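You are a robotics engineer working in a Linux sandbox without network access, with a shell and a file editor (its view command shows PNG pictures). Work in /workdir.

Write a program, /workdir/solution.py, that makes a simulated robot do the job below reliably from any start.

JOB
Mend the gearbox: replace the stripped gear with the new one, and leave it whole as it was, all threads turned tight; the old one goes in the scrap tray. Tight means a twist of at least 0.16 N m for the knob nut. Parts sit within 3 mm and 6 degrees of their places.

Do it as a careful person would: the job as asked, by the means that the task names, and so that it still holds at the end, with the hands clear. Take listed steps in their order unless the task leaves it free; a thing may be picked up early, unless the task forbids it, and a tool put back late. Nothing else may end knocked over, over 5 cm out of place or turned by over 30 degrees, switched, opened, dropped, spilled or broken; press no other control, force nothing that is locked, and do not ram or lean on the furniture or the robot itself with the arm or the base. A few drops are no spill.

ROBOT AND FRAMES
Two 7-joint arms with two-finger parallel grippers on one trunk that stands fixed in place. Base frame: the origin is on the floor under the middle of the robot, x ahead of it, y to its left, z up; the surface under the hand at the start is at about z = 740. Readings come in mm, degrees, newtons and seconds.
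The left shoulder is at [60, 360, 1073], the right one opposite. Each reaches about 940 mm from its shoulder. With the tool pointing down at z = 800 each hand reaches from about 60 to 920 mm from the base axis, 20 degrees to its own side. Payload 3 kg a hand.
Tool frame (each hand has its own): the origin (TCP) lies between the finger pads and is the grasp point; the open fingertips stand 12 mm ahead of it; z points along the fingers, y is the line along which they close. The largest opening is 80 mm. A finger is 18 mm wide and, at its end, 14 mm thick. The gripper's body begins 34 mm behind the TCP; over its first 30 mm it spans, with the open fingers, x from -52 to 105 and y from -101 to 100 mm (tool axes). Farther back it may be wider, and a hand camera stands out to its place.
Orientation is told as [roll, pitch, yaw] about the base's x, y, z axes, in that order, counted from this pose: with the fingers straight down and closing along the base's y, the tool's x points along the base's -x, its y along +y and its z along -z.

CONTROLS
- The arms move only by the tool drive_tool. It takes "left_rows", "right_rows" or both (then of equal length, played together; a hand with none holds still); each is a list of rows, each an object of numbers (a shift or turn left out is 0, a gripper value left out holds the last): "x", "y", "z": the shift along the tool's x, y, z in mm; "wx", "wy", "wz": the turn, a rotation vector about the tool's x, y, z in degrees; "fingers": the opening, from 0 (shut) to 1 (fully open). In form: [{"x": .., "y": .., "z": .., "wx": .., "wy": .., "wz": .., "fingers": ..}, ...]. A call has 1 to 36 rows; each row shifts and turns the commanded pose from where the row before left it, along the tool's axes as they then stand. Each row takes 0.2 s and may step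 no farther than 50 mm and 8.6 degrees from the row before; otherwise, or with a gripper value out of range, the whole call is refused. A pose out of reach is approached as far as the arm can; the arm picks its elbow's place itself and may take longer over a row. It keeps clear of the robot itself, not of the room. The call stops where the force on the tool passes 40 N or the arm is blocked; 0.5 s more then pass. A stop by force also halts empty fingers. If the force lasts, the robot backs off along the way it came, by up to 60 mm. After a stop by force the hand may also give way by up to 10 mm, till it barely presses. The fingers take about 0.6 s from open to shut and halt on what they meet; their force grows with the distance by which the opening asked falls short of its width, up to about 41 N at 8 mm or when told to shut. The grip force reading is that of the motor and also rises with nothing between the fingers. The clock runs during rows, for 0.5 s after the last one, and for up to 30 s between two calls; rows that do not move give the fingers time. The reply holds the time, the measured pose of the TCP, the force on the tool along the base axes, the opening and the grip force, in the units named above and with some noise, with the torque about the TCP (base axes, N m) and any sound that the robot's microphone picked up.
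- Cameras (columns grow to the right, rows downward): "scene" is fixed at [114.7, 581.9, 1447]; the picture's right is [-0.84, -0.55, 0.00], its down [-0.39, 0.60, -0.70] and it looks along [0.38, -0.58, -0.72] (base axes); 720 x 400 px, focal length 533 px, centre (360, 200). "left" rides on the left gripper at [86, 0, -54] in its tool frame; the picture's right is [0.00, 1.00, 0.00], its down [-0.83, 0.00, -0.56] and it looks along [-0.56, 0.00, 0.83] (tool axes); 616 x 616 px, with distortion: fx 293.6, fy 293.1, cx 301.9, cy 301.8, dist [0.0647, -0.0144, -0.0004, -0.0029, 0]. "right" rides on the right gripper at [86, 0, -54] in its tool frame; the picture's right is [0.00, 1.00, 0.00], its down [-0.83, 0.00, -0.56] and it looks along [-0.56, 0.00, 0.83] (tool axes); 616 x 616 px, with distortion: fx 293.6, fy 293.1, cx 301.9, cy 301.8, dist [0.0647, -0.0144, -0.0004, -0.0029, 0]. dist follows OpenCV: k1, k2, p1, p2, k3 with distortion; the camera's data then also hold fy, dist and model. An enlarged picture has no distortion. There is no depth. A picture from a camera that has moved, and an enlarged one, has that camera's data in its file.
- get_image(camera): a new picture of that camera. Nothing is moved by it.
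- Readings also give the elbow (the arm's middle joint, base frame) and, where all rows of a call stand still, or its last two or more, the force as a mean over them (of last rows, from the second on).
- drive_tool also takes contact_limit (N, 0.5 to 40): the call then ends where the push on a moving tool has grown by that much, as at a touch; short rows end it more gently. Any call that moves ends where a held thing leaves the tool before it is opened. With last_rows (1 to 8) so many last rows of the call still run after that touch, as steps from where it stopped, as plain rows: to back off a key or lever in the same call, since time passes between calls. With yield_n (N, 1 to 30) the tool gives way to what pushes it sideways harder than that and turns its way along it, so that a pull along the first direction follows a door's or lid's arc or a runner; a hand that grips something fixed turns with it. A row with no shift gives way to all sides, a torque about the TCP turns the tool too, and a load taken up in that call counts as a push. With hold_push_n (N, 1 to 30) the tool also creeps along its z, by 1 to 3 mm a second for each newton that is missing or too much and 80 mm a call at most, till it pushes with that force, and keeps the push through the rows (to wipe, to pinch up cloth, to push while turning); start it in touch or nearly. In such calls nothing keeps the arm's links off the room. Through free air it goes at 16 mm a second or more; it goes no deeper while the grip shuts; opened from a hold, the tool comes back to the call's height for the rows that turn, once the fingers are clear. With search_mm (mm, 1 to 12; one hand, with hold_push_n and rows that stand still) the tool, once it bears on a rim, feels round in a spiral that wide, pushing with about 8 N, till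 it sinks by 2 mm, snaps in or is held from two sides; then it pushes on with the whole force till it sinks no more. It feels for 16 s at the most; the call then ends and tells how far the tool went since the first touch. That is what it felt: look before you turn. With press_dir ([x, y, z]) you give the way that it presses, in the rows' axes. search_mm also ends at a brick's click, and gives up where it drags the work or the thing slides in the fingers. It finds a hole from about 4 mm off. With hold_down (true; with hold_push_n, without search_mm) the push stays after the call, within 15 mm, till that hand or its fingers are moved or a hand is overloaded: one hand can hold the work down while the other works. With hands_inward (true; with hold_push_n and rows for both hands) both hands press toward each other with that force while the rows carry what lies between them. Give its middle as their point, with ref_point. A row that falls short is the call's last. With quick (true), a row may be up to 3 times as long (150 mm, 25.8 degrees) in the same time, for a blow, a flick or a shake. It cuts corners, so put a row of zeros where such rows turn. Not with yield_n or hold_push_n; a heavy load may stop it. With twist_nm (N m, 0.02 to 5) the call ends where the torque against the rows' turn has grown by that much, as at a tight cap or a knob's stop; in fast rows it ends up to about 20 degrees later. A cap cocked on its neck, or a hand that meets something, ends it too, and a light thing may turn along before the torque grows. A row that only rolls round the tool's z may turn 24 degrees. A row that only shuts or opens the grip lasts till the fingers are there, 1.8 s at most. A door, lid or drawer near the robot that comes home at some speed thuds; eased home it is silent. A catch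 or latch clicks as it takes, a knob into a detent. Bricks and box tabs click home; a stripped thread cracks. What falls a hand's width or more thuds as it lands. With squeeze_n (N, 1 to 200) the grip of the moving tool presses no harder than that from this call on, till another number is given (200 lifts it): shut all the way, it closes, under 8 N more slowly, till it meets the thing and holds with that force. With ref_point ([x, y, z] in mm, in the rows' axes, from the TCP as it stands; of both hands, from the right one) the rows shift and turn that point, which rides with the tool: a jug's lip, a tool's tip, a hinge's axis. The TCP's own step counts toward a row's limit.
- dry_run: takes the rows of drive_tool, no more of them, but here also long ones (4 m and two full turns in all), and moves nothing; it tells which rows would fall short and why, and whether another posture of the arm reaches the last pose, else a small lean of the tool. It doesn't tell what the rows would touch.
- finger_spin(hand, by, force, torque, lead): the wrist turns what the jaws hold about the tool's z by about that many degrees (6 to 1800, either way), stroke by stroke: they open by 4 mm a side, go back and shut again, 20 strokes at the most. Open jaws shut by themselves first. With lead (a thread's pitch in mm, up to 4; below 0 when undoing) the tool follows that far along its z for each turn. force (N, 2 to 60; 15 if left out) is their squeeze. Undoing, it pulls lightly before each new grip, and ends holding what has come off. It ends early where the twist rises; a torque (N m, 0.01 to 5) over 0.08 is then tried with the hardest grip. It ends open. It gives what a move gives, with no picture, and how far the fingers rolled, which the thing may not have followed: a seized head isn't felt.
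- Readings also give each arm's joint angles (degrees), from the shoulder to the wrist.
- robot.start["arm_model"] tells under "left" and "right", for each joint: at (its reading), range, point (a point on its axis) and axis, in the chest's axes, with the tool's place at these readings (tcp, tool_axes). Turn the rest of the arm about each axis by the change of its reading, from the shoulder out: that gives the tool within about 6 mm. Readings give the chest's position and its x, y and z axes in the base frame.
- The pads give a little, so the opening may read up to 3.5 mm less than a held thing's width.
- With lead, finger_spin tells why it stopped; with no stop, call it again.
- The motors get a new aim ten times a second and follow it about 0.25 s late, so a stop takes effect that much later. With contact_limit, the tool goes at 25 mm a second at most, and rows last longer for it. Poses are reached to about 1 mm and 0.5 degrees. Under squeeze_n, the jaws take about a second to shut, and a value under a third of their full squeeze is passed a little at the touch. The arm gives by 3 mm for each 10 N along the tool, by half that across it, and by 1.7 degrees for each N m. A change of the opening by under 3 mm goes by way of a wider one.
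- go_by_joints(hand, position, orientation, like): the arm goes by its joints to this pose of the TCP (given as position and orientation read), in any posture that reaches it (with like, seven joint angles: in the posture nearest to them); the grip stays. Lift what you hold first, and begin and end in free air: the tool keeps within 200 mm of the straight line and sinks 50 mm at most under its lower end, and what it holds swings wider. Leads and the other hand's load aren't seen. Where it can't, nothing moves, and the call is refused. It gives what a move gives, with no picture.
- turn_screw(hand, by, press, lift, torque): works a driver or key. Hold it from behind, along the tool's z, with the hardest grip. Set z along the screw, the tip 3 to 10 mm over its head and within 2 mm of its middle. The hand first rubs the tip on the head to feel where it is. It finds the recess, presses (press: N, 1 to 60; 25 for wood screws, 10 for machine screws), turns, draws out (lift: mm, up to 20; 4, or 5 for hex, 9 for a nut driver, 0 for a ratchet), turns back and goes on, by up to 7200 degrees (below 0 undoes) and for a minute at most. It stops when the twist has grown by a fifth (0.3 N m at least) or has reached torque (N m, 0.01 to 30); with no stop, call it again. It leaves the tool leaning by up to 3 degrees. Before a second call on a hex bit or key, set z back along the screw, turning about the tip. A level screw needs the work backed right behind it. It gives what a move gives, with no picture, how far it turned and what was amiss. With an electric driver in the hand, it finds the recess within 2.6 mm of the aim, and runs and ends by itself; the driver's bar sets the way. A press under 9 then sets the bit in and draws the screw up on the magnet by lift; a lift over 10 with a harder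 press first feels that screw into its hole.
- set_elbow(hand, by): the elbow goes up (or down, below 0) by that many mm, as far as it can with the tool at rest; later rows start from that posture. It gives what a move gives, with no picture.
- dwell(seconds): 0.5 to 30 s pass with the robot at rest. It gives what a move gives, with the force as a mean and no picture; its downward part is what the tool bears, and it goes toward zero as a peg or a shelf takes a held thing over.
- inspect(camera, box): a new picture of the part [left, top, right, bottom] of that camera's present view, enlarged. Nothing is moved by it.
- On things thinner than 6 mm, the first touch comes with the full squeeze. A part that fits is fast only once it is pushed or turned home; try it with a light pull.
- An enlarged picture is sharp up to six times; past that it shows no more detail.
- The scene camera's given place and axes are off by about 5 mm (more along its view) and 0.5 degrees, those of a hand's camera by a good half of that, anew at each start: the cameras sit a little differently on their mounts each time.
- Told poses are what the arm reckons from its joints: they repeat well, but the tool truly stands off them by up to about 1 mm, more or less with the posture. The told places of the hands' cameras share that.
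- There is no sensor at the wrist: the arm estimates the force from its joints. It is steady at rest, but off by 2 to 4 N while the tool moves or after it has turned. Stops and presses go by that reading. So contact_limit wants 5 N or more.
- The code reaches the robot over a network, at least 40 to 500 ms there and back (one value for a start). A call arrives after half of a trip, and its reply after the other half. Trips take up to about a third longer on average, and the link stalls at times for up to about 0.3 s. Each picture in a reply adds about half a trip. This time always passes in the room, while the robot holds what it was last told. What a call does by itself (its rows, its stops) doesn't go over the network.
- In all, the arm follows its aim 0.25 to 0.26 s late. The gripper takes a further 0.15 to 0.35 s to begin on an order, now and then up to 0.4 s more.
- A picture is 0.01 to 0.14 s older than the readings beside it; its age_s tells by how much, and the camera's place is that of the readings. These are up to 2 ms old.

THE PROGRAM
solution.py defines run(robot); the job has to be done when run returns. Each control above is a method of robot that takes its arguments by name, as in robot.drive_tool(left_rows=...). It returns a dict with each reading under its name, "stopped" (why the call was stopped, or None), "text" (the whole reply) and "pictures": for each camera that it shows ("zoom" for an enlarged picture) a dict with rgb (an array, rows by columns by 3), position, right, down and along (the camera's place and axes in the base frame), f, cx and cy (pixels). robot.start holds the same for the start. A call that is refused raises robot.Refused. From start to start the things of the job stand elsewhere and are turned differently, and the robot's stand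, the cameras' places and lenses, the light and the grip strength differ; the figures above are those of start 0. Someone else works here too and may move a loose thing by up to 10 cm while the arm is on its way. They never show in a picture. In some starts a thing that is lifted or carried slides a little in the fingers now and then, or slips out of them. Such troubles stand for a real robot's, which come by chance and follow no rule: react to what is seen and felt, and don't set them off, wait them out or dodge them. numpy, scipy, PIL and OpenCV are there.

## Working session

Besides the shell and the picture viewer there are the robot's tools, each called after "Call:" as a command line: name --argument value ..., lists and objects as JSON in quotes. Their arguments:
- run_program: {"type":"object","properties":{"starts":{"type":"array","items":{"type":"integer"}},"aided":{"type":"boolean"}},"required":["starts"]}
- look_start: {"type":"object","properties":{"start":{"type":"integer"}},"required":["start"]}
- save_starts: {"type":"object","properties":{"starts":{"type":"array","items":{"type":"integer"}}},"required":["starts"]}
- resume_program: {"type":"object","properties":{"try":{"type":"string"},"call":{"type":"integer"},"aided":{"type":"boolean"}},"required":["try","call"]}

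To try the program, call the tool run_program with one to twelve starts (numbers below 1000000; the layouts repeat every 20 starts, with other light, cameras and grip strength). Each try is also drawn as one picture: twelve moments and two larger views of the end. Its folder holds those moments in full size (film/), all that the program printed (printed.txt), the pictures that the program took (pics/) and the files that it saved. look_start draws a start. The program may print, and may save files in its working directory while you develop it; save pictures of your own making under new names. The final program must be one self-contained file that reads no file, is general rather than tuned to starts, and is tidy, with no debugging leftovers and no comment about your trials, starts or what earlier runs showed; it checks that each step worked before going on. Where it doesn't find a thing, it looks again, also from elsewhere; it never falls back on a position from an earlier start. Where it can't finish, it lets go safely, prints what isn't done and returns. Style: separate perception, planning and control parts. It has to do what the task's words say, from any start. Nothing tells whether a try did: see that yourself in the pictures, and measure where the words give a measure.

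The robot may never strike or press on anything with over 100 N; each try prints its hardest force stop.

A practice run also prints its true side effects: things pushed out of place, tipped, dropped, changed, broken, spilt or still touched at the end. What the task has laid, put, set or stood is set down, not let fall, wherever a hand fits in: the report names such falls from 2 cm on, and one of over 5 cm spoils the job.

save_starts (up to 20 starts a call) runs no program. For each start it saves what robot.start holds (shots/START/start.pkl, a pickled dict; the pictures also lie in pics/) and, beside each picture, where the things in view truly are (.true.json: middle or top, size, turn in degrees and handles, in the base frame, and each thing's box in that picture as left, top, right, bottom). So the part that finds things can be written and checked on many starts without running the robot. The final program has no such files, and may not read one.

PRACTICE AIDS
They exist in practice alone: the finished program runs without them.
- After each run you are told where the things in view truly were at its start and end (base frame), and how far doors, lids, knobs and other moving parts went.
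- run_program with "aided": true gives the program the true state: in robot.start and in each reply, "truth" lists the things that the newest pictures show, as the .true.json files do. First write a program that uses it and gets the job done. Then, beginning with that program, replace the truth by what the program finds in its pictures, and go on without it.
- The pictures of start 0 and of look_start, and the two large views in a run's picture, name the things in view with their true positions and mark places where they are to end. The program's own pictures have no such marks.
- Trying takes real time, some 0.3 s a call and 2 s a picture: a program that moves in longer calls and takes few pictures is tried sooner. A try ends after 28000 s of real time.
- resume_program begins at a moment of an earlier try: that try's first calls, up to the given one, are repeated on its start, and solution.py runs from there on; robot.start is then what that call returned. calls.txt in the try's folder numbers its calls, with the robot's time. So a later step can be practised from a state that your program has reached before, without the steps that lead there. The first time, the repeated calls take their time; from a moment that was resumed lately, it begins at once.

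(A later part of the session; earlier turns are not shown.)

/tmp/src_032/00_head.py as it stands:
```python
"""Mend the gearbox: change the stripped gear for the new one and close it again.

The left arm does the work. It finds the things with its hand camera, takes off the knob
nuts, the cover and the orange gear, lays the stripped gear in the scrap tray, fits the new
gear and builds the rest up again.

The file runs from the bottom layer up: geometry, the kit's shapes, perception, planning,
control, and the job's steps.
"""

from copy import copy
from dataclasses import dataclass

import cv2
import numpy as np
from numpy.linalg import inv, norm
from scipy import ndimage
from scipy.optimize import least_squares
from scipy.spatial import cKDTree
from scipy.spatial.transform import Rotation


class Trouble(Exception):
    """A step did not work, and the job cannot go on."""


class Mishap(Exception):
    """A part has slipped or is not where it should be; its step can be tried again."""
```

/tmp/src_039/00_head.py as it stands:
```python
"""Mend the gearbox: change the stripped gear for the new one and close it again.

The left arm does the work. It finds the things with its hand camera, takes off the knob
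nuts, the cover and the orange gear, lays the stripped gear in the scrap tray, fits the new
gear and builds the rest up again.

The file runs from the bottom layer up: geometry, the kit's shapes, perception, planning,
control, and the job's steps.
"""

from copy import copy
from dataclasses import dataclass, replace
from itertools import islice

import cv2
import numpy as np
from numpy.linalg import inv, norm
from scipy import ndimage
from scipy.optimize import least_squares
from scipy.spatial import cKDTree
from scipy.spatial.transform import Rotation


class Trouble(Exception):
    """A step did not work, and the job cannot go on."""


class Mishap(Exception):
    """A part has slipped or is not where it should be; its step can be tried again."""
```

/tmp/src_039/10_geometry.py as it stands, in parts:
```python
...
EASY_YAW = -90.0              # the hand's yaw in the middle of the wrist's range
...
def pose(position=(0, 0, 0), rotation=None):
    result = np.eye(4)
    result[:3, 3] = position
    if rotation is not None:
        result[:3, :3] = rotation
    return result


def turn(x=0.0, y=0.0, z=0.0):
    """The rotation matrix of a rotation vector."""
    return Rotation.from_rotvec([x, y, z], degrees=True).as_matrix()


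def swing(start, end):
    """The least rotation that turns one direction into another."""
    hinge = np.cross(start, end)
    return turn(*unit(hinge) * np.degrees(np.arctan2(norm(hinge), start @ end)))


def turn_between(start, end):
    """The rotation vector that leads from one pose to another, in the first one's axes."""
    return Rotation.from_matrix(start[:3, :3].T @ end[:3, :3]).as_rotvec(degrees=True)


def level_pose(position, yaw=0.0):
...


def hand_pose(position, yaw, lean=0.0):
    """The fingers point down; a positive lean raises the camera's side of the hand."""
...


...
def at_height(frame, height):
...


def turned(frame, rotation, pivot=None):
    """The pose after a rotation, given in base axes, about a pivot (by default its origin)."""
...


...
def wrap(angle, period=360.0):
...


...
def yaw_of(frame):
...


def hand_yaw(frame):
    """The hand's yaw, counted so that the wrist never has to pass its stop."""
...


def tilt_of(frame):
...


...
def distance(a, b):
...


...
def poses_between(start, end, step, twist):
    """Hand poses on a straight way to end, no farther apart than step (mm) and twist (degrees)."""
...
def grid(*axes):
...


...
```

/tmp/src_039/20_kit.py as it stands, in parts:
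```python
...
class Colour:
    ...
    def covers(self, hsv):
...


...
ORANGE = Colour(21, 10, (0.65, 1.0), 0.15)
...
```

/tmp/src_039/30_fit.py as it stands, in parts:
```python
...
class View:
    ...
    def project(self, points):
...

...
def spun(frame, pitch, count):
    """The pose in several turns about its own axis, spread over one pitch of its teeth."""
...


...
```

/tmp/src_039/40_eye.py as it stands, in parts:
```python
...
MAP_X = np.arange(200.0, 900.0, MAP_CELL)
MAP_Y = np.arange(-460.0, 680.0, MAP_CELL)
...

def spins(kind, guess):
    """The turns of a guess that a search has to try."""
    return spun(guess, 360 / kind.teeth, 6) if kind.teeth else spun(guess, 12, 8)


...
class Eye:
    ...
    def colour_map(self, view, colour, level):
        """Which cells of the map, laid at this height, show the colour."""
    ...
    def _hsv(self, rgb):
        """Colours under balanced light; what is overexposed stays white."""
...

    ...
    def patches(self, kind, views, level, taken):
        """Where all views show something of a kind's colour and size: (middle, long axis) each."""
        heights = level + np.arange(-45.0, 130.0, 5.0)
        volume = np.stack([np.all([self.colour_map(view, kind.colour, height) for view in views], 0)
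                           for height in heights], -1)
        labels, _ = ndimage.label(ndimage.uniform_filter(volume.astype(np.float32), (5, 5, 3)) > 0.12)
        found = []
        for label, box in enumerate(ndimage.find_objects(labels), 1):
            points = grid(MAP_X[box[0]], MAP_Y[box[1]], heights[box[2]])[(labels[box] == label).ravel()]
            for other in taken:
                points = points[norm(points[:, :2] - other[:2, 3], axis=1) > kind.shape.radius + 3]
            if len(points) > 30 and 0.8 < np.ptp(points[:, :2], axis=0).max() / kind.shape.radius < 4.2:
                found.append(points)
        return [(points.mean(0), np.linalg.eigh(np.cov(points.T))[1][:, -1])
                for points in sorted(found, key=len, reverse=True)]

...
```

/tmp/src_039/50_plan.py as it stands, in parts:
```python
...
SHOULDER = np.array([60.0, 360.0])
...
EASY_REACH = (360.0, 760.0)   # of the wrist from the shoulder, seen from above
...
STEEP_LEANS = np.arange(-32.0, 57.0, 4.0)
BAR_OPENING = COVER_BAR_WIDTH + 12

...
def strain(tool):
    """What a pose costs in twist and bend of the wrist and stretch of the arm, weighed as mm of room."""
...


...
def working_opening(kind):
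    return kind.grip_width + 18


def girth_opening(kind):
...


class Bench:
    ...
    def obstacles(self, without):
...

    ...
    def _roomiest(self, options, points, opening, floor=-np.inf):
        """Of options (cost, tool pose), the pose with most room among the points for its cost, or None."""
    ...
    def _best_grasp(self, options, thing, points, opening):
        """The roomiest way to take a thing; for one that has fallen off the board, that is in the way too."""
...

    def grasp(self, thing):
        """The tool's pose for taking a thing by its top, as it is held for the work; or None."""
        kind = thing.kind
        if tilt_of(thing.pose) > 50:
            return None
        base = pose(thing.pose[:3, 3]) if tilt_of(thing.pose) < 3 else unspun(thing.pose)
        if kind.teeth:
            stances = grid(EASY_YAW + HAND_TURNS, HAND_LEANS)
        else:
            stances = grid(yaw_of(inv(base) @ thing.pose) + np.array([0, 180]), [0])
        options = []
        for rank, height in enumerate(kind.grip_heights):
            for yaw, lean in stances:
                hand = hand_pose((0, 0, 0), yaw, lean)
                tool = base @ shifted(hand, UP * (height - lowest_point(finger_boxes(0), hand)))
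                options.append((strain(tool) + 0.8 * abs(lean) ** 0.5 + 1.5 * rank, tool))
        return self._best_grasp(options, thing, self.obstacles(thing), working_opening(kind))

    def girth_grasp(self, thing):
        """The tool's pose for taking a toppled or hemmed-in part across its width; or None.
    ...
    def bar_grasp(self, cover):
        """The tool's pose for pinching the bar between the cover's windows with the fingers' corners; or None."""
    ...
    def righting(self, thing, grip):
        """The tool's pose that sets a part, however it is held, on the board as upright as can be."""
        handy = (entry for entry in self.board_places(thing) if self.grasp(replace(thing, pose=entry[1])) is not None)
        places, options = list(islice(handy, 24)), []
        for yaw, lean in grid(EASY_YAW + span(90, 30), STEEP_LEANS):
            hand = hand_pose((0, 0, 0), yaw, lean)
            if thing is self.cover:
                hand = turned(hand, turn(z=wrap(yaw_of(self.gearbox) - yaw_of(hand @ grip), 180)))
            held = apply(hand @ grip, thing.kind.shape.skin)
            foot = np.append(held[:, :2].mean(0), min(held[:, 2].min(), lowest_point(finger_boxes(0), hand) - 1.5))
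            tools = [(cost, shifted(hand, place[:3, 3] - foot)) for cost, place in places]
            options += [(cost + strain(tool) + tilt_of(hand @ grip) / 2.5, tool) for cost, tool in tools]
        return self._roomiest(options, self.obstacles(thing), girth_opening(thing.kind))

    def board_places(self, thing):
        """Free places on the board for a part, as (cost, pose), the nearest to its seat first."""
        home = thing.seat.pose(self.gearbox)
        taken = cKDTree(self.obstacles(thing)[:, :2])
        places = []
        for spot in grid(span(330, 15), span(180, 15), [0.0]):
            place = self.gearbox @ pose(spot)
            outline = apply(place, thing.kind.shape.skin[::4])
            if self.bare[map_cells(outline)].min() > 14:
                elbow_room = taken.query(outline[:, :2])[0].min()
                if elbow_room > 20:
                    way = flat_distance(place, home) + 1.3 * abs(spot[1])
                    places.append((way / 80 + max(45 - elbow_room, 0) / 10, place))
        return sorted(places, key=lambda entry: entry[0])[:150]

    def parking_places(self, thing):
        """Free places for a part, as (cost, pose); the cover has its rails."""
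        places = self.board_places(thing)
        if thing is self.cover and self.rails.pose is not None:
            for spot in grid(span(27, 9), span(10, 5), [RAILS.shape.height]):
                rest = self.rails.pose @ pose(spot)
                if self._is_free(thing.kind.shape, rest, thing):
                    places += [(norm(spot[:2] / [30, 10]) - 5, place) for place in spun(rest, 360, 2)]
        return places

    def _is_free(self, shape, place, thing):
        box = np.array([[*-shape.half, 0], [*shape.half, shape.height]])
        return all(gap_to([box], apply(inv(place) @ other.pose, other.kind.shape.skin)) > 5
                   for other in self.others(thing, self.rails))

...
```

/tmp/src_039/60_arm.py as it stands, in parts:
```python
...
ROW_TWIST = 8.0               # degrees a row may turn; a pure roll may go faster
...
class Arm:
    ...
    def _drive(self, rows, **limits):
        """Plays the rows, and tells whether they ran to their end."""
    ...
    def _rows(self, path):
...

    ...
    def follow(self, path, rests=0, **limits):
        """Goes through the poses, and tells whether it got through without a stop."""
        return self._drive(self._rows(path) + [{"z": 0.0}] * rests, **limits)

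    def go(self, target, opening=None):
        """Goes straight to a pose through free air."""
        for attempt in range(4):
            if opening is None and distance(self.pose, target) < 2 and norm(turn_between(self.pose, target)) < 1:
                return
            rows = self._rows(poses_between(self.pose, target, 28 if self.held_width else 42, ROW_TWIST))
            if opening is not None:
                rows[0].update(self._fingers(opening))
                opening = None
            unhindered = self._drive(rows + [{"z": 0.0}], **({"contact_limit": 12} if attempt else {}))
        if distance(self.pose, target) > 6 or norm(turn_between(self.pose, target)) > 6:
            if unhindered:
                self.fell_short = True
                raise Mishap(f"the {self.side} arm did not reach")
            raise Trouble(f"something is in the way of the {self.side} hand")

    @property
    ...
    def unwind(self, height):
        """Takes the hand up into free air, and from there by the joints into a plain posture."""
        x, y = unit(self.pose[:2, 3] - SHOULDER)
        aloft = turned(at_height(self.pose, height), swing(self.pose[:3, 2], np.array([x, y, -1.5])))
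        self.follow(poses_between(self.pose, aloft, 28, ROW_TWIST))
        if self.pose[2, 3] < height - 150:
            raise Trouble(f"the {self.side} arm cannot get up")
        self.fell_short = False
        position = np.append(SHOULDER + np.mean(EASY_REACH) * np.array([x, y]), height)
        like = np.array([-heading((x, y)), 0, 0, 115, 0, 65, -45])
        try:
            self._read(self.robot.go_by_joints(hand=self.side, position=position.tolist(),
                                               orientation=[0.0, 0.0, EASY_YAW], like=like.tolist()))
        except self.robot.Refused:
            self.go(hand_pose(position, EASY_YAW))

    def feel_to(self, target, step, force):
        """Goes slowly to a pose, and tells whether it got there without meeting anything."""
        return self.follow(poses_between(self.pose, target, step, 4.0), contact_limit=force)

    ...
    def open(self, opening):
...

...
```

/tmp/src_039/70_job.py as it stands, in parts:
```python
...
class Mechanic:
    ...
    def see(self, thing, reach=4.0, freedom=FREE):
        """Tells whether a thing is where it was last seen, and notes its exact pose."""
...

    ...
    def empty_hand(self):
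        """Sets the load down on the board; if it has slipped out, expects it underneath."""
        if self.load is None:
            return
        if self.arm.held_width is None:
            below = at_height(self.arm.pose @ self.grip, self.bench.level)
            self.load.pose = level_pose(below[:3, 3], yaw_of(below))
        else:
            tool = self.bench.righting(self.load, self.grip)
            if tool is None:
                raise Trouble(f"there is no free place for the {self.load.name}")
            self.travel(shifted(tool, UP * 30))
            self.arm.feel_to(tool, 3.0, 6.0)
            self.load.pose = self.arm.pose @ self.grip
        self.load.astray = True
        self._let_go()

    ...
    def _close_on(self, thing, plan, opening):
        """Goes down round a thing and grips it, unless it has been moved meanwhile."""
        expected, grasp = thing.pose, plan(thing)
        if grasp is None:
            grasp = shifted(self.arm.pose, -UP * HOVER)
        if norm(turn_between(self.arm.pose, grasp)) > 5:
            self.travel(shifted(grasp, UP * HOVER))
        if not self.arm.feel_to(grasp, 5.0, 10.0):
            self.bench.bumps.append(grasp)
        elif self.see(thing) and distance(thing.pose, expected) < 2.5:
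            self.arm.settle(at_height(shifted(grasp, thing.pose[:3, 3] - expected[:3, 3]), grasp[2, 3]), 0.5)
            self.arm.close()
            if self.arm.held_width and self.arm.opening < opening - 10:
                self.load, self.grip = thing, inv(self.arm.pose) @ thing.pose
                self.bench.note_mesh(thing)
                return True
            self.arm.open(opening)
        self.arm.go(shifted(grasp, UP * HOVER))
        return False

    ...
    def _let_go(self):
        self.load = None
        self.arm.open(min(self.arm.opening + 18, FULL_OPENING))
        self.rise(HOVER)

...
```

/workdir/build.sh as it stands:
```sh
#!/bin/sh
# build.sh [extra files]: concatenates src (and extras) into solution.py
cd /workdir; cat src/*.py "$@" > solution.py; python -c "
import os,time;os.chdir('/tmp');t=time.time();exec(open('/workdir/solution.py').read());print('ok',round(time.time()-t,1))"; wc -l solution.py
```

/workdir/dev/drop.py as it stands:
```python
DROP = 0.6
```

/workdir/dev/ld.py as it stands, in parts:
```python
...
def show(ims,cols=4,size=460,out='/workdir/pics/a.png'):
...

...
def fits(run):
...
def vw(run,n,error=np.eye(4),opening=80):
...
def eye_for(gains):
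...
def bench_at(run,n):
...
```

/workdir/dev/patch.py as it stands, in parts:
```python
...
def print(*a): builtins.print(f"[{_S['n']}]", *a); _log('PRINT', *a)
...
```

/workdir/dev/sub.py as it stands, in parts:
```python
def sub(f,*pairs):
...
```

```bash
cd /workdir && cat > /tmp/t.py <<'E'
exec(open('/workdir/dev/ld.py').read())
run='040_start107'
f=[f for f in fits(run) if f['name']=='patches'][-1]
e=eye_for(f['gains']); print(f['n'],f['gains'])
vs=[vw(run,n,f['error']) for n in f['n']]
ims=[v.rgb for v in vs]+[np.dstack([255*ORANGE.covers(e._hsv(v.rgb))]*3).astype(np.uint8) for v in vs]
show(ims,3,420)
for v in vs:
    p=v.project(np.array([470,354,765.])).astype(int); h=e._hsv(v.rgb)[p[1]-12:p[1]+12:4,p[0]-12:p[0]+12:4].reshape(-1,3); print(np.percentile(h,[10,50,90],axis=0).T.round(2).tolist())
E
python /tmp/t.py
```

```text
[508, 513, 516] [1.06 1.16 1.29]
[[24.37, 25.11, 25.62], [0.87, 0.9, 0.92], [0.61, 0.67, 0.69]]
[[25.64, 26.28, 26.73], [0.89, 0.93, 0.95], [0.64, 0.67, 0.68]]
[[24.2, 24.66, 25.23], [0.87, 0.89, 0.9], [0.65, 0.67, 0.68]]
```

View /workdir/pics/a.png

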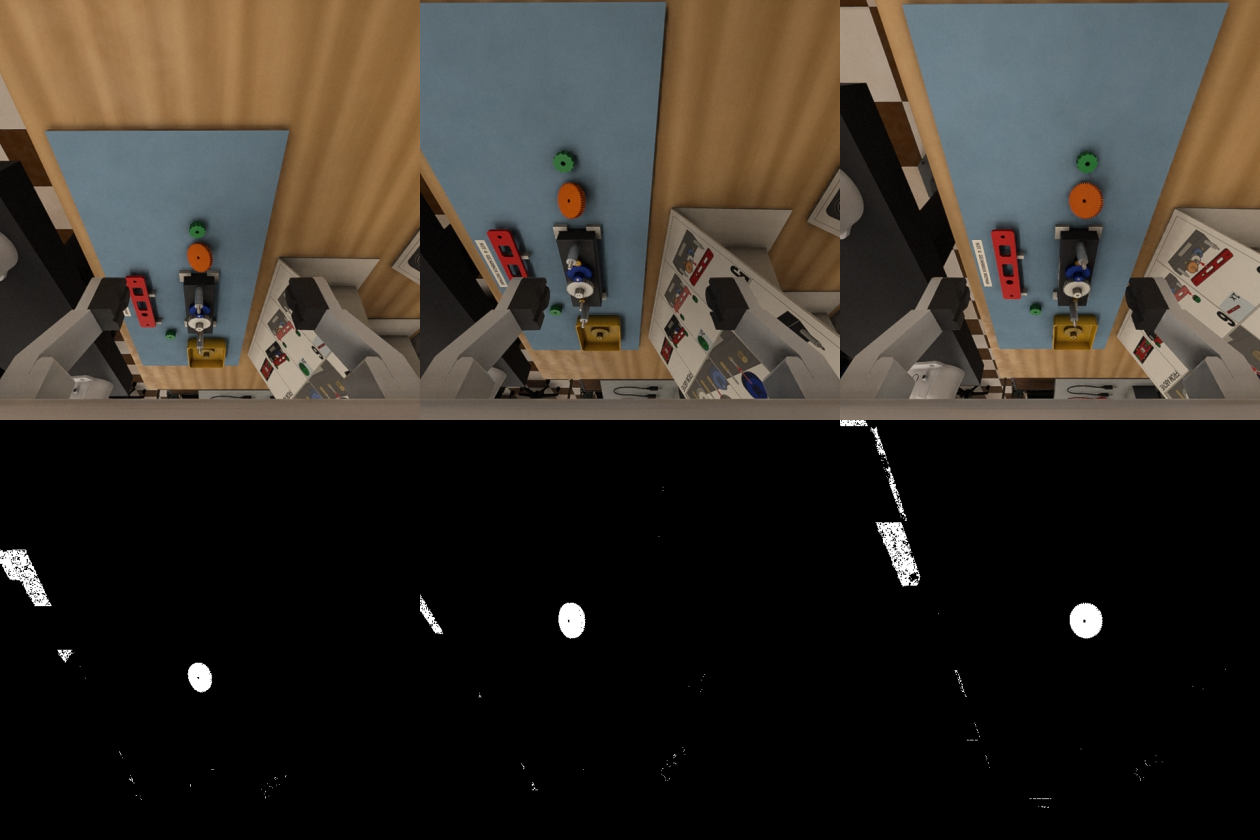

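```bash
cd /workdir && cat > /tmp/t.py <<'E'
exec(open('/workdir/dev/ld.py').read())
import os
for run in sorted(os.listdir('runs')):
  if not run.startswith('040'): continue
  for f in [f for f in fits(run) if f['name']=='patches']:
    e=eye_for(f['gains']); kind=globals()[f['kind']]
    try: views=[vw(run,n,f['error']) for n in f['n']]
    except Exception: continue
    level=f['level']; heights = level + np.arange(-45.0, 130.0, 5.0)
    volume = np.stack([np.all([e.colour_map(view, kind.colour, height) for view in views], 0) for height in heights], -1)
    labels, _ = ndimage.label(ndimage.uniform_filter(volume.astype(np.float32), (5, 5, 3)) > 0.12)
    out=[]
    for label, box in enumerate(ndimage.find_objects(labels), 1):
        m=labels[box] == label
        points = grid(MAP_X[box[0]], MAP_Y[box[1]], heights[box[2]])[m.ravel()]
        d=min([norm(points-np.array(t[0]),axis=1).min() for t in f['truth']]+[999])
        if len(points)>30 and d<15:
            z=np.median(points[:,2]); sl=points[np.abs(points[:,2]-z)<11]
            out.append((len(points),points.mean(0).round().tolist(),round(np.ptp(points[:, :2], axis=0).max() / kind.shape.radius,1),round(np.ptp(sl[:, :2], axis=0).max() / kind.shape.radius,1)))
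    print(run,f['n'][-1],f['kind'],[t[0] for t in f['truth']],str(out).replace('np.float64',''))
E
python /tmp/t.py
```

```text
040_start100 155 NUT [[463.0, 265.0, 758.0], [377.0, -11.0, 762.0]] [(1907, [376.0, -11.0, 756.0], (3.2), (2.5))]
040_start100 350 ORANGE_GEAR [[480.0, 234.0, 770.0]] [(7535, [479.0, 236.0, 752.0], (2.2), (2.2))]
040_start100 451 NUT [[465.0, 222.0, 758.0], [372.0, -49.0, 758.0]] [(3374, [369.0, -57.0, 751.0], (8.9), (5.4)), (1089, [466.0, 222.0, 749.0], (2.5), (2.3))]
040_start100 487 NUT [[454.0, 311.0, 762.0], [372.0, -49.0, 758.0]] [(4065, [368.0, -61.0, 752.0], (12.2), (6.9)), (1082, [451.0, 312.0, 763.0], (2.8), (2.6))]
040_start102 101 NUT [[410.0, 358.0, 762.0], [463.0, 20.0, 824.0]] [(2561, [464.0, 12.0, 820.0], (7.2), (5.5))]
040_start102 117 NUT [[410.0, 358.0, 762.0], [463.0, 20.0, 824.0]] []
040_start102 132 NUT [[410.0, 358.0, 762.0], [463.0, 20.0, 824.0]] [(2168, [464.0, 14.0, 821.0], (5.2), (4.3))]
040_start102 151 NUT [[410.0, 358.0, 762.0], [463.0, 20.0, 824.0]] [(1451, [411.0, 358.0, 757.0], (2.3), (2.3)), (3068, [463.0, 10.0, 821.0], (10.0), (7.6))]
040_start104 233 OLD_GEAR [[463.0, 145.0, 799.0]] [(6873, [465.0, 139.0, 785.0], (3.0), (2.4))]
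040_start104 394 COVER [[347.0, 156.0, 764.0]] [(24358, [347.0, 145.0, 755.0], (2.4), (2.2))]
040_start104 459 NUT [[499.0, 273.0, 758.0], [388.0, 15.0, 758.0]] [(3081, [388.0, 6.0, 752.0], (8.5), (5.1)), (827, [500.0, 274.0, 758.0], (2.3), (2.3))]
040_start104 498 NUT [[463.0, 417.0, 762.0], [388.0, 15.0, 758.0]] [(4093, [386.0, 3.0, 753.0], (12.6), (7.4)), (1689, [463.0, 418.0, 756.0], (2.8), (2.5))]
040_start105 219 ORANGE_GEAR [[462.0, 158.0, 814.0]] [(2900, [462.0, 164.0, 812.0], (2.8), (2.1))]
040_start105 314 NEW_GEAR [[463.0, 96.0, 799.0]] [(6134, [463.0, 90.0, 785.0], (3.0), (2.4))]
040_start107 153 NUT [[463.0, 410.0, 758.0], [429.0, 87.0, 762.0]] [(1286, [430.0, 87.0, 752.0], (3.2), (2.3))]
040_start107 186 NUT [[463.0, 410.0, 758.0], [397.0, 70.0, 758.0]] [(1182, [398.0, 69.0, 747.0], (2.9), (2.3))]
040_start107 219 NUT [[463.0, 410.0, 758.0], [386.0, 63.0, 762.0]] [(1213, [388.0, 63.0, 760.0], (2.6), (2.6))]
040_start107 303 ORANGE_GEAR [[469.0, 247.0, 798.0]] [(8775, [473.0, 240.0, 788.0], (5.3), (3.0))]
040_start107 313 ORANGE_GEAR [[469.0, 247.0, 798.0]] []
040_start107 322 ORANGE_GEAR [[469.0, 247.0, 798.0]] [(5640, [472.0, 250.0, 791.0], (2.2), (2.2))]
040_start107 340 ORANGE_GEAR [[469.0, 247.0, 798.0]] [(10726, [474.0, 231.0, 788.0], (8.1), (4.2))]
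040_start107 491 ORANGE_GEAR [[470.0, 354.0, 763.0]] []
040_start107 498 ORANGE_GEAR [[470.0, 354.0, 763.0]] []
040_start107 506 ORANGE_GEAR [[470.0, 354.0, 763.0]] []
040_start107 516 ORANGE_GEAR [[470.0, 354.0, 763.0]] [(9139, [466.0, 349.0, 757.0], (4.2), (3.0))]
040_start109 300 ORANGE_GEAR [[418.0, 155.0, 776.0]] [(4008, [423.0, 154.0, 765.0], (1.9), (1.9))]
040_start109 390 COVER [[364.0, 100.0, 764.0]] [(24697, [362.0, 90.0, 757.0], (2.5), (2.2))]
040_start109 580 NUT [[463.0, 181.0, 824.0], [463.0, 21.0, 830.0]] [(1635, [463.0, 19.0, 829.0], (2.9), (2.8))]
040_start111 168 COVER [[439.0, 109.0, 764.0]] [(23890, [439.0, 98.0, 755.0], (2.4), (2.2))]
040_start111 268 NEW_GEAR [[605.0, 86.0, 763.0]] [(3817, [612.0, 83.0, 762.0], (2.5), (2.4))]
040_start113 172 COVER [[439.0, 104.0, 758.0]] [(21441, [441.0, 95.0, 750.0], (2.4), (2.2))]
040_start113 228 COVER [[420.0, 199.0, 760.0]] [(14698, [421.0, 167.0, 752.0], (1.8), (1.6))]
040_start113 248 COVER [[420.0, 199.0, 760.0]] [(20080, [421.0, 188.0, 751.0], (2.2), (1.9))]
040_start79 177 COVER [[389.0, 57.0, 764.0]] [(24649, [389.0, 46.0, 756.0], (2.5), (2.2))]
```

```bash
cd /workdir && python - <<'E'
exec(open('dev/sub.py').read())
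sub('src/40_eye.py',("""            if len(points) > 30 and 0.8 < np.ptp(points[:, :2], axis=0).max() / kind.shape.radius < 4.2:
""","""            if len(points) > 30 and 0.8 < waist(points) / kind.shape.radius < 3.8:
"""),("""def spins(kind, guess):
""","""def waist(points):
    \"\"\"The width of a cloud of points at the height that has most of them.\"\"\"
    heights, counts = np.unique(points[:, 2], return_counts=True)
    return np.ptp(points[points[:, 2] == heights[counts.argmax()]], axis=0).max()


def spins(kind, guess):
"""))
sub('src/70_job.py',("""        \"\"\"Goes down round a thing and grips it, unless it has been moved meanwhile.\"\"\"
""","""        \"\"\"Goes down round a thing and grips it, unless it has been moved; a toppled one hides from that look.\"\"\"
"""),("""        elif self.see(thing) and distance(thing.pose, expected) < 2.5:
""","""        elif tilt_of(expected) > 20 or (self.see(thing) and distance(thing.pose, expected) < 2.5):
"""))
sub('src/50_plan.py',("""        handy = (entry for entry in self.board_places(thing) if self.grasp(replace(thing, pose=entry[1])) is not None)
        places, options = list(islice(handy, 24)), []
""","""        places, options = list(islice(self._handy_places(thing), 24)), []
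"""),("""wrap(yaw_of(self.gearbox) - yaw_of(hand @ grip), 180)""","""yaw_of(self.gearbox) - yaw_of(hand @ grip)"""),
("""    def parking_places(self, thing):
""","""    def _handy_places(self, thing):
        \"\"\"Those free places on the board from which a part is easily taken up again.\"\"\"
        for cost, place in self.board_places(thing):
            if strain(hand_pose(place[:3, 3], EASY_YAW)) < 2 and self.grasp(replace(thing, pose=place)) is not None:
                yield cost, place

    def parking_places(self, thing):
"""),("""        return sorted(places, key=lambda entry: entry[0])[:150]
""","""        return sorted(places, key=lambda entry: entry[0])
"""),("""        places = self.board_places(thing)
        if thing is""","""        places = self.board_places(thing)[:150]
        if thing is"""))
sub('src/60_arm.py',("""        return self._drive(self._rows(path) + [{"z": 0.0}] * rests, **limits)
""","""        unhindered = self._drive(self._rows(path) + [{"z": 0.0}] * rests, **limits)
        if unhindered:
            self._check_reach(path[-1], 9)
        return unhindered

    def _is_at(self, target, tolerance):
        return max(distance(self.pose, target), norm(turn_between(self.pose, target))) < tolerance

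    def _check_reach(self, target, tolerance):
        if not self._is_at(target, tolerance):
            self.fell_short = True
            raise Mishap(f"the {self.side} arm did not reach")
"""),("""        if distance(self.pose, target) > 6 or norm(turn_between(self.pose, target)) > 6:
            if unhindered:
                self.fell_short = True
                raise Mishap(f"the {self.side} arm did not reach")
            raise Trouble(f"something is in the way of the {self.side} hand")
""","""        if not (unhindered or self._is_at(target, 6)):
            raise Trouble(f"something is in the way of the {self.side} hand")
        self._check_reach(target, 6)
"""),("""        aloft = turned(at_height(self.pose, height), swing(self.pose[:3, 2], np.array([x, y, -1.5])))
        self.follow(poses_between(self.pose, aloft, 28, ROW_TWIST))
        if self.pose[2, 3] < height - 150:
            raise Trouble(f"the {self.side} arm cannot get up")
        self.fell_short = False
        position = np.append(SHOULDER + np.mean(EASY_REACH) * np.array([x, y]), height)
""","""        position = np.append(SHOULDER + np.mean(EASY_REACH) * np.array([x, y]), height)
        aloft = turned(at_height(self.pose, height), swing(self.pose[:3, 2], np.array([x, y, -1.5])))
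        self._drive(self._rows(poses_between(self.pose, aloft, 28, ROW_TWIST)))
        for _ in range(3):
            if self.pose[2, 3] < height - 120:
                outward = pose(position, self.pose[:3, :3])
                self._drive(self._rows(poses_between(self.pose, outward, 28, ROW_TWIST)), contact_limit=12)
        if self.pose[2, 3] < height - 180:
            raise Trouble(f"the {self.side} arm cannot get up")
        self.fell_short = False
"""))
E
cat > /tmp/t.py <<'E'
exec(open('/workdir/dev/ld.py').read())
import os
for run in sorted(os.listdir('runs')):
  if not run.startswith('040'): continue
  for f in [f for f in fits(run) if f['name']=='patches']:
    e=eye_for(f['gains']); kind=globals()[f['kind']]
    try: views=[vw(run,n,f['error']) for n in f['n']]
    except Exception: continue
    r=e.patches(kind,views,f['level'],f['taken'])
    print(run,f['n'][-1],f['kind'],[int(min(norm(m-np.array(t[0])) for t in f['truth'])) for m,_ in r[:6]])
  try:
    b,e=bench_at(run,330)
    for th in (b.cover,b.nuts[0],b.orange_gear):
        t0=time.time(); P=list(islice(b._handy_places(th),24)); print('   ',th.name,len(P),P[0][1][:2,3].round(),P[-1][1][:2,3].round(),round(time.time()-t0,1),end='')
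    print()
  except Exception as x: print(x)
E
python /tmp/t.py
```

```text
040_start100 155 NUT [6]
040_start100 350 ORANGE_GEAR [17]
040_start100 451 NUT [17, 9]
040_start100 487 NUT [2]
    cover 4 [ 312. -109.] [312. -94.] 0.2    knob nut 24 [463. 266.] [388. 251.] 1.5    orange gear 24 [463. 356.] [538.  85.] 1.6
040_start102 101 NUT [16]
040_start102 117 NUT []
040_start102 132 NUT [16]
040_start102 151 NUT [5, 203]
    cover 4 [ 313. -110.] [313. -95.] 0.2    knob nut 24 [524. 250.] [539. 280.] 2.2    orange gear 24 [464. 400.] [404. 385.] 1.6
040_start104 233 OLD_GEAR [14]
040_start104 394 COVER [14]
040_start104 459 NUT [18, 1, 41]
040_start104 498 NUT [6]
    cover 9 [315. -75.] [315. -45.] 0.1    knob nut 24 [450. 315.] [405. 345.] 1.4    orange gear 24 [405. 315.] [525. 390.] 1.3
040_start105 219 ORANGE_GEAR [6]
040_start105 314 NEW_GEAR [15, 550, 543, 519, 116, 275]
    cover 5 [538. 341.] [313. -94.] 0.1    knob nut 24 [463. 266.] [523. 281.] 1.4    orange gear 24 [463. 356.] [463. 416.] 1.3
040_start107 153 NUT [9]
040_start107 186 NUT [11]
040_start107 219 NUT [2]
040_start107 303 ORANGE_GEAR [13]
040_start107 313 ORANGE_GEAR [422]
040_start107 322 ORANGE_GEAR [7]
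040_start107 340 ORANGE_GEAR [19]
040_start107 491 ORANGE_GEAR []
040_start107 498 ORANGE_GEAR []
040_start107 506 ORANGE_GEAR []
040_start107 516 ORANGE_GEAR [8]
    cover 11 [523. 425.] [314.   5.] 0.2    knob nut 24 [463. 410.] [478. 455.] 1.2    orange gear 24 [463. 500.] [478. 485.] 1.2
040_start109 300 ORANGE_GEAR [12]
040_start109 390 COVER [12]
040_start109 580 NUT [1]
    cover 8 [ 314. -124.] [314. -94.] 0.2    knob nut 24 [464. 281.] [404. 266.] 1.4    orange gear 24 [539. 266.] [419. 386.] 1.5
040_start111 168 COVER [13]
040_start111 268 NEW_GEAR [7, 278, 281, 129, 283, 352]
    cover 24 [458. 281.] [413. 326.] 0.2    knob nut 24 [533. 266.] [503. 326.] 1.6    orange gear 24 [563. 386.] [533. 341.] 1.5
040_start113 172 COVER [12]
040_start113 228 COVER [32]
040_start113 248 COVER [13]
    cover 8 [ 363. -126.] [363. -96.] 0.2    knob nut 24 [513. 264.] [588. 294.] 1.9    orange gear 24 [423. 264.] [408. 309.] 1.6
    cover 19 [429. 330.] [413. -45.] 0.2    knob nut 24 [564. 315.] [519. 300.] 1.8    orange gear 24 [564. 405.] [624. 390.] 1.6
040_start79 177 COVER [13]
    cover 24 [409. 230.] [379. 215.] 0.2    knob nut 24 [514. 215.] [439. 245.] 1.6    orange gear 24 [514. 305.] [559. 305.] 1.3
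```

```bash
cd /workdir && python - <<'E'
exec(open('dev/sub.py').read())
s=open('src/50_plan.py').read()
a=s.index("    def _handy_places"); b=s.index("    def parking_places")
open('src/50_plan.py','w').write(s[:a]+s[b:])
sub('src/50_plan.py',("""        places, options = list(islice(self._handy_places(thing), 24)), []
""","""        places, options = self.parking_places(thing)[:80:1 if thing is self.cover else 3], []
""".replace("[:80:1 if thing is self.cover else 3]","[::4]")),
("""        return sorted(places, key=lambda entry: entry[0])

    def parking_places(self, thing):
        \"\"\"Free places for a part, as (cost, pose); the cover has its rails.\"\"\"
        places = self.board_places(thing)[:150]
""","""        return places

    def parking_places(self, thing):
        \"\"\"Free places for a part, as (cost, pose), the best first; the cover has its rails.\"\"\"
        places = self._board_places(thing)
"""),("""    def board_places(self, thing):
        \"\"\"Free places on the board for a part, as (cost, pose), the nearest to its seat first.\"\"\"
""","""    def _board_places(self, thing):
        \"\"\"Free places on the board for a part, as (cost, pose); those near its seat cost least.\"\"\"
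"""),("""for place in spun(rest, 360, 2)]
        return places
""","""for place in spun(rest, 360, 2)]
        return sorted(places, key=lambda entry: entry[0])[:200]
"""))
sub('src/00_head.py',("from dataclasses import dataclass, replace\nfrom itertools import islice\n","from dataclasses import dataclass\n"))
E
grep -n "board_places" src/*.py dev/*.py; sed -n '/def righting/,/def _is_free/p' src/50_plan.py
cat > /tmp/t.py <<'E'
exec(open('/workdir/dev/ld.py').read())
b,e=bench_at('040_start102',262)
Ps=[level_pose((414.92,105.65,753.18),-90.9), pose((417,106,754),turn(z=-90)@turn(x=17)),pose((420.25,105.66,760.11),turn(z=-90)@turn(x=42))]
Ps+=[level_pose((x,104,749.66),-90) for x in (408,400,390)]+[level_pose((393,97,749.66),90)]
for P in Ps:
    b.cover.pose=P; t=b.bar_grasp(b.cover)
    if t is not None:
        t0=time.time();r=b.righting(b.cover,inv(t)@P); Q=r@inv(t)@P; print(hand_yaw(t),'   ->',Q[:3,3],round(yaw_of(Q)),round(tilt_of(Q)),round(hand_yaw(r)),r[:3,2],round(strain(r),1),round(time.time()-t0,1),end=' '); b.cover.pose=Q; print(b.grasp(b.cover) is not None)
for th in (b.nuts[0],b.orange_gear):
    P=pose((440,300,762),turn(x=80)); th.pose=P; t=b.girth_grasp(th)
    if t is None: continue
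    t0=time.time();r=b.righting(th,inv(t)@P); Q=r@inv(t)@P; print(th.name,'   ->',Q[:3,3],round(tilt_of(Q)),round(hand_yaw(r)),r[:3,2],round(strain(r),1),round(time.time()-t0,1))
E
python /tmp/t.py
```

```text
src/50_plan.py:290:    def _board_places(self, thing):
src/50_plan.py:307:        places = self._board_places(thing)
    def righting(self, thing, grip):
        """The tool's pose that sets a part, however it is held, on the board as upright as can be."""
        places, options = self.parking_places(thing)[::4], []
        for yaw, lean in grid(EASY_YAW + span(90, 30), STEEP_LEANS):
            hand = hand_pose((0, 0, 0), yaw, lean)
            if thing is self.cover:
                hand = turned(hand, turn(z=yaw_of(self.gearbox) - yaw_of(hand @ grip)))
            held = apply(hand @ grip, thing.kind.shape.skin)
            foot = np.append(held[:, :2].mean(0), min(held[:, 2].min(), lowest_point(finger_boxes(0), hand) - 1.5))
            tools = [(cost, shifted(hand, place[:3, 3] - foot)) for cost, place in places]
            options += [(cost + strain(tool) + tilt_of(hand @ grip) / 2.5, tool) for cost, tool in tools]
        return self._roomiest(options, self.obstacles(thing), girth_opening(thing.kind))

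    def _board_places(self, thing):
        """Free places on the board for a part, as (cost, pose); those near its seat cost least."""
        home = thing.seat.pose(self.gearbox)
        taken = cKDTree(self.obstacles(thing)[:, :2])
        places = []
        for spot in grid(span(330, 15), span(180, 15), [0.0]):
            place = self.gearbox @ pose(spot)
            outline = apply(place, thing.kind.shape.skin[::4])
            if self.bare[map_cells(outline)].min() > 14:
                elbow_room = taken.query(outline[:, :2])[0].min()
                if elbow_room > 20:
                    way = flat_distance(place, home) + 1.3 * abs(spot[1])
                    places.append((way / 80 + max(45 - elbow_room, 0) / 10, place))
        return places

    def parking_places(self, thing):
        """Free places for a part, as (cost, pose), the best first; the cover has its rails."""
        places = self._board_places(thing)
        if thing is self.cover and self.rails.pose is not None:
            for spot in grid(span(27, 9), span(10, 5), [RAILS.shape.height]):
                rest = self.rails.pose @ pose(spot)
                if self._is_free(thing.kind.shape, rest, thing):
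                    places += [(norm(spot[:2] / [30, 10]) - 5, place) for place in spun(rest, 360, 2)]
        return sorted(places, key=lambda entry: entry[0])[:200]

    def _is_free(self, shape, place, thing):
-0.9000000000000341    -> [347.44  78.36 763.05] -90 8 0 [ 0.14 -0.   -0.99] 1.0 0.3 False
0.0    -> [347.89  60.36 761.24] -90 0 0 [-0.28  0.   -0.96] 1.0 0.4 True
0.0    -> [352.89  96.36 761.24] -90 0 0 [-0.53  0.   -0.85] 1.0 0.4 True
-179.99999999999997    -> [347.44  78.36 763.05] -90 8 -180 [ 0.14 -0.   -0.99] 1.0 0.3 False
-179.99999999999997    -> [347.44  78.36 763.05] -90 8 -180 [ 0.14 -0.   -0.99] 1.0 0.3 False
-179.99999999999997    -> [347.44  78.36 763.05] -90 8 -180 [ 0.14 -0.   -0.99] 1.0 0.3 False
0.0    -> [353.57  87.36 764.28] -90 12 -180 [-0.07  0.   -1.  ] 1.0 2.2 True
knob nut    -> [463.73 402.55 751.02] 19 -90 [ 0.   -0.47 -0.88] 0.0 0.6
orange gear    -> [463.7  402.5  759.04] 24 -90 [ 0.   -0.47 -0.88] 0.0 0.3
```

```bash
cd /workdir && python - <<'E'
exec(open('dev/sub.py').read())
sub('src/00_head.py',("from dataclasses import dataclass\n","from dataclasses import dataclass, replace\n"))
sub('src/50_plan.py',("""    def righting(self, thing, grip):
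        \"\"\"The tool's pose that sets a part, however it is held, on the board as upright as can be.\"\"\"
        places, options = self.parking_places(thing)[::4], []
""","""    def righting(self, thing, grip, opening):
        \"\"\"The tool's pose that sets a part down, however it is held, as upright and easy to take as can be.\"\"\"
        points, options = self.obstacles(thing), []
        places = [(cost + 20 * (self.grasp(replace(thing, pose=place), points) is None), place)
                  for cost, place in self.parking_places(thing)[::4]]
"""),("""        return self._roomiest(options, self.obstacles(thing), girth_opening(thing.kind))
""","""        return self._roomiest(options, points, opening)
"""),("""    def grasp(self, thing):
        \"\"\"The tool's pose for taking a thing by its top, as it is held for the work; or None.\"\"\"
        kind = thing.kind
""","""    def grasp(self, thing, points=None):
        \"\"\"The tool's pose for taking a thing by its top, as it is held for the work; or None.\"\"\"
        kind, points = thing.kind, self.obstacles(thing) if points is None else points
"""),("self._best_grasp(options, thing, self.obstacles(thing), working_opening(kind))","self._best_grasp(options, thing, points, working_opening(kind))"),
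("    return kind.grip_width + 18\n","    return kind.grip_width + FINGER_PLAY\n"),
("BAR_OPENING = ","FINGER_PLAY = 18.0            # by how much the open fingers are wider than what they take\nBAR_OPENING = "))
sub('src/70_job.py',("self.bench.righting(self.load, self.grip)","self.bench.righting(self.load, self.grip, self.arm.opening + FINGER_PLAY)"),
("self.arm.opening + 18,","self.arm.opening + FINGER_PLAY,"))
E
sed -i 's/righting(b.cover,inv(t)@P)/righting(b.cover,inv(t)@P,35)/; s/righting(th,inv(t)@P)/righting(th,inv(t)@P,girth_opening(th.kind))/' /tmp/t.py; python /tmp/t.py
```

```text
-0.9000000000000341    -> [347.44  78.36 763.05] -90 8 0 [ 0.14 -0.   -0.99] 1.0 0.4 False
0.0    -> [347.89  69.36 761.24] -90 0 0 [-0.28  0.   -0.96] 1.0 0.5 True
0.0    -> [342.89 105.36 761.24] -90 0 0 [-0.53  0.   -0.85] 1.0 0.7 True
-179.99999999999997    -> [347.44  78.36 763.05] -90 8 -180 [ 0.14 -0.   -0.99] 1.0 0.5 False
-179.99999999999997    -> [347.44  78.36 763.05] -90 8 -180 [ 0.14 -0.   -0.99] 1.0 0.5 False
-179.99999999999997    -> [347.44  78.36 763.05] -90 8 -180 [ 0.14 -0.   -0.99] 1.0 0.4 False
0.0    -> [353.57  87.36 764.28] -90 12 -180 [-0.07  0.   -1.  ] 1.0 2.2 True
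knob nut    -> [463.73 402.55 751.02] 19 -90 [ 0.   -0.47 -0.88] 0.0 4.4
orange gear    -> [463.7  402.5  759.04] 24 -90 [ 0.   -0.47 -0.88] 0.0 2.0
```

```bash
cd /workdir && ./build.sh dev/patch.py dev/drop.py; awk 'length>120{print FILENAME": "FNR}' src/*.py
```

```text
[0] ok 0.4
2036 solution.py
```

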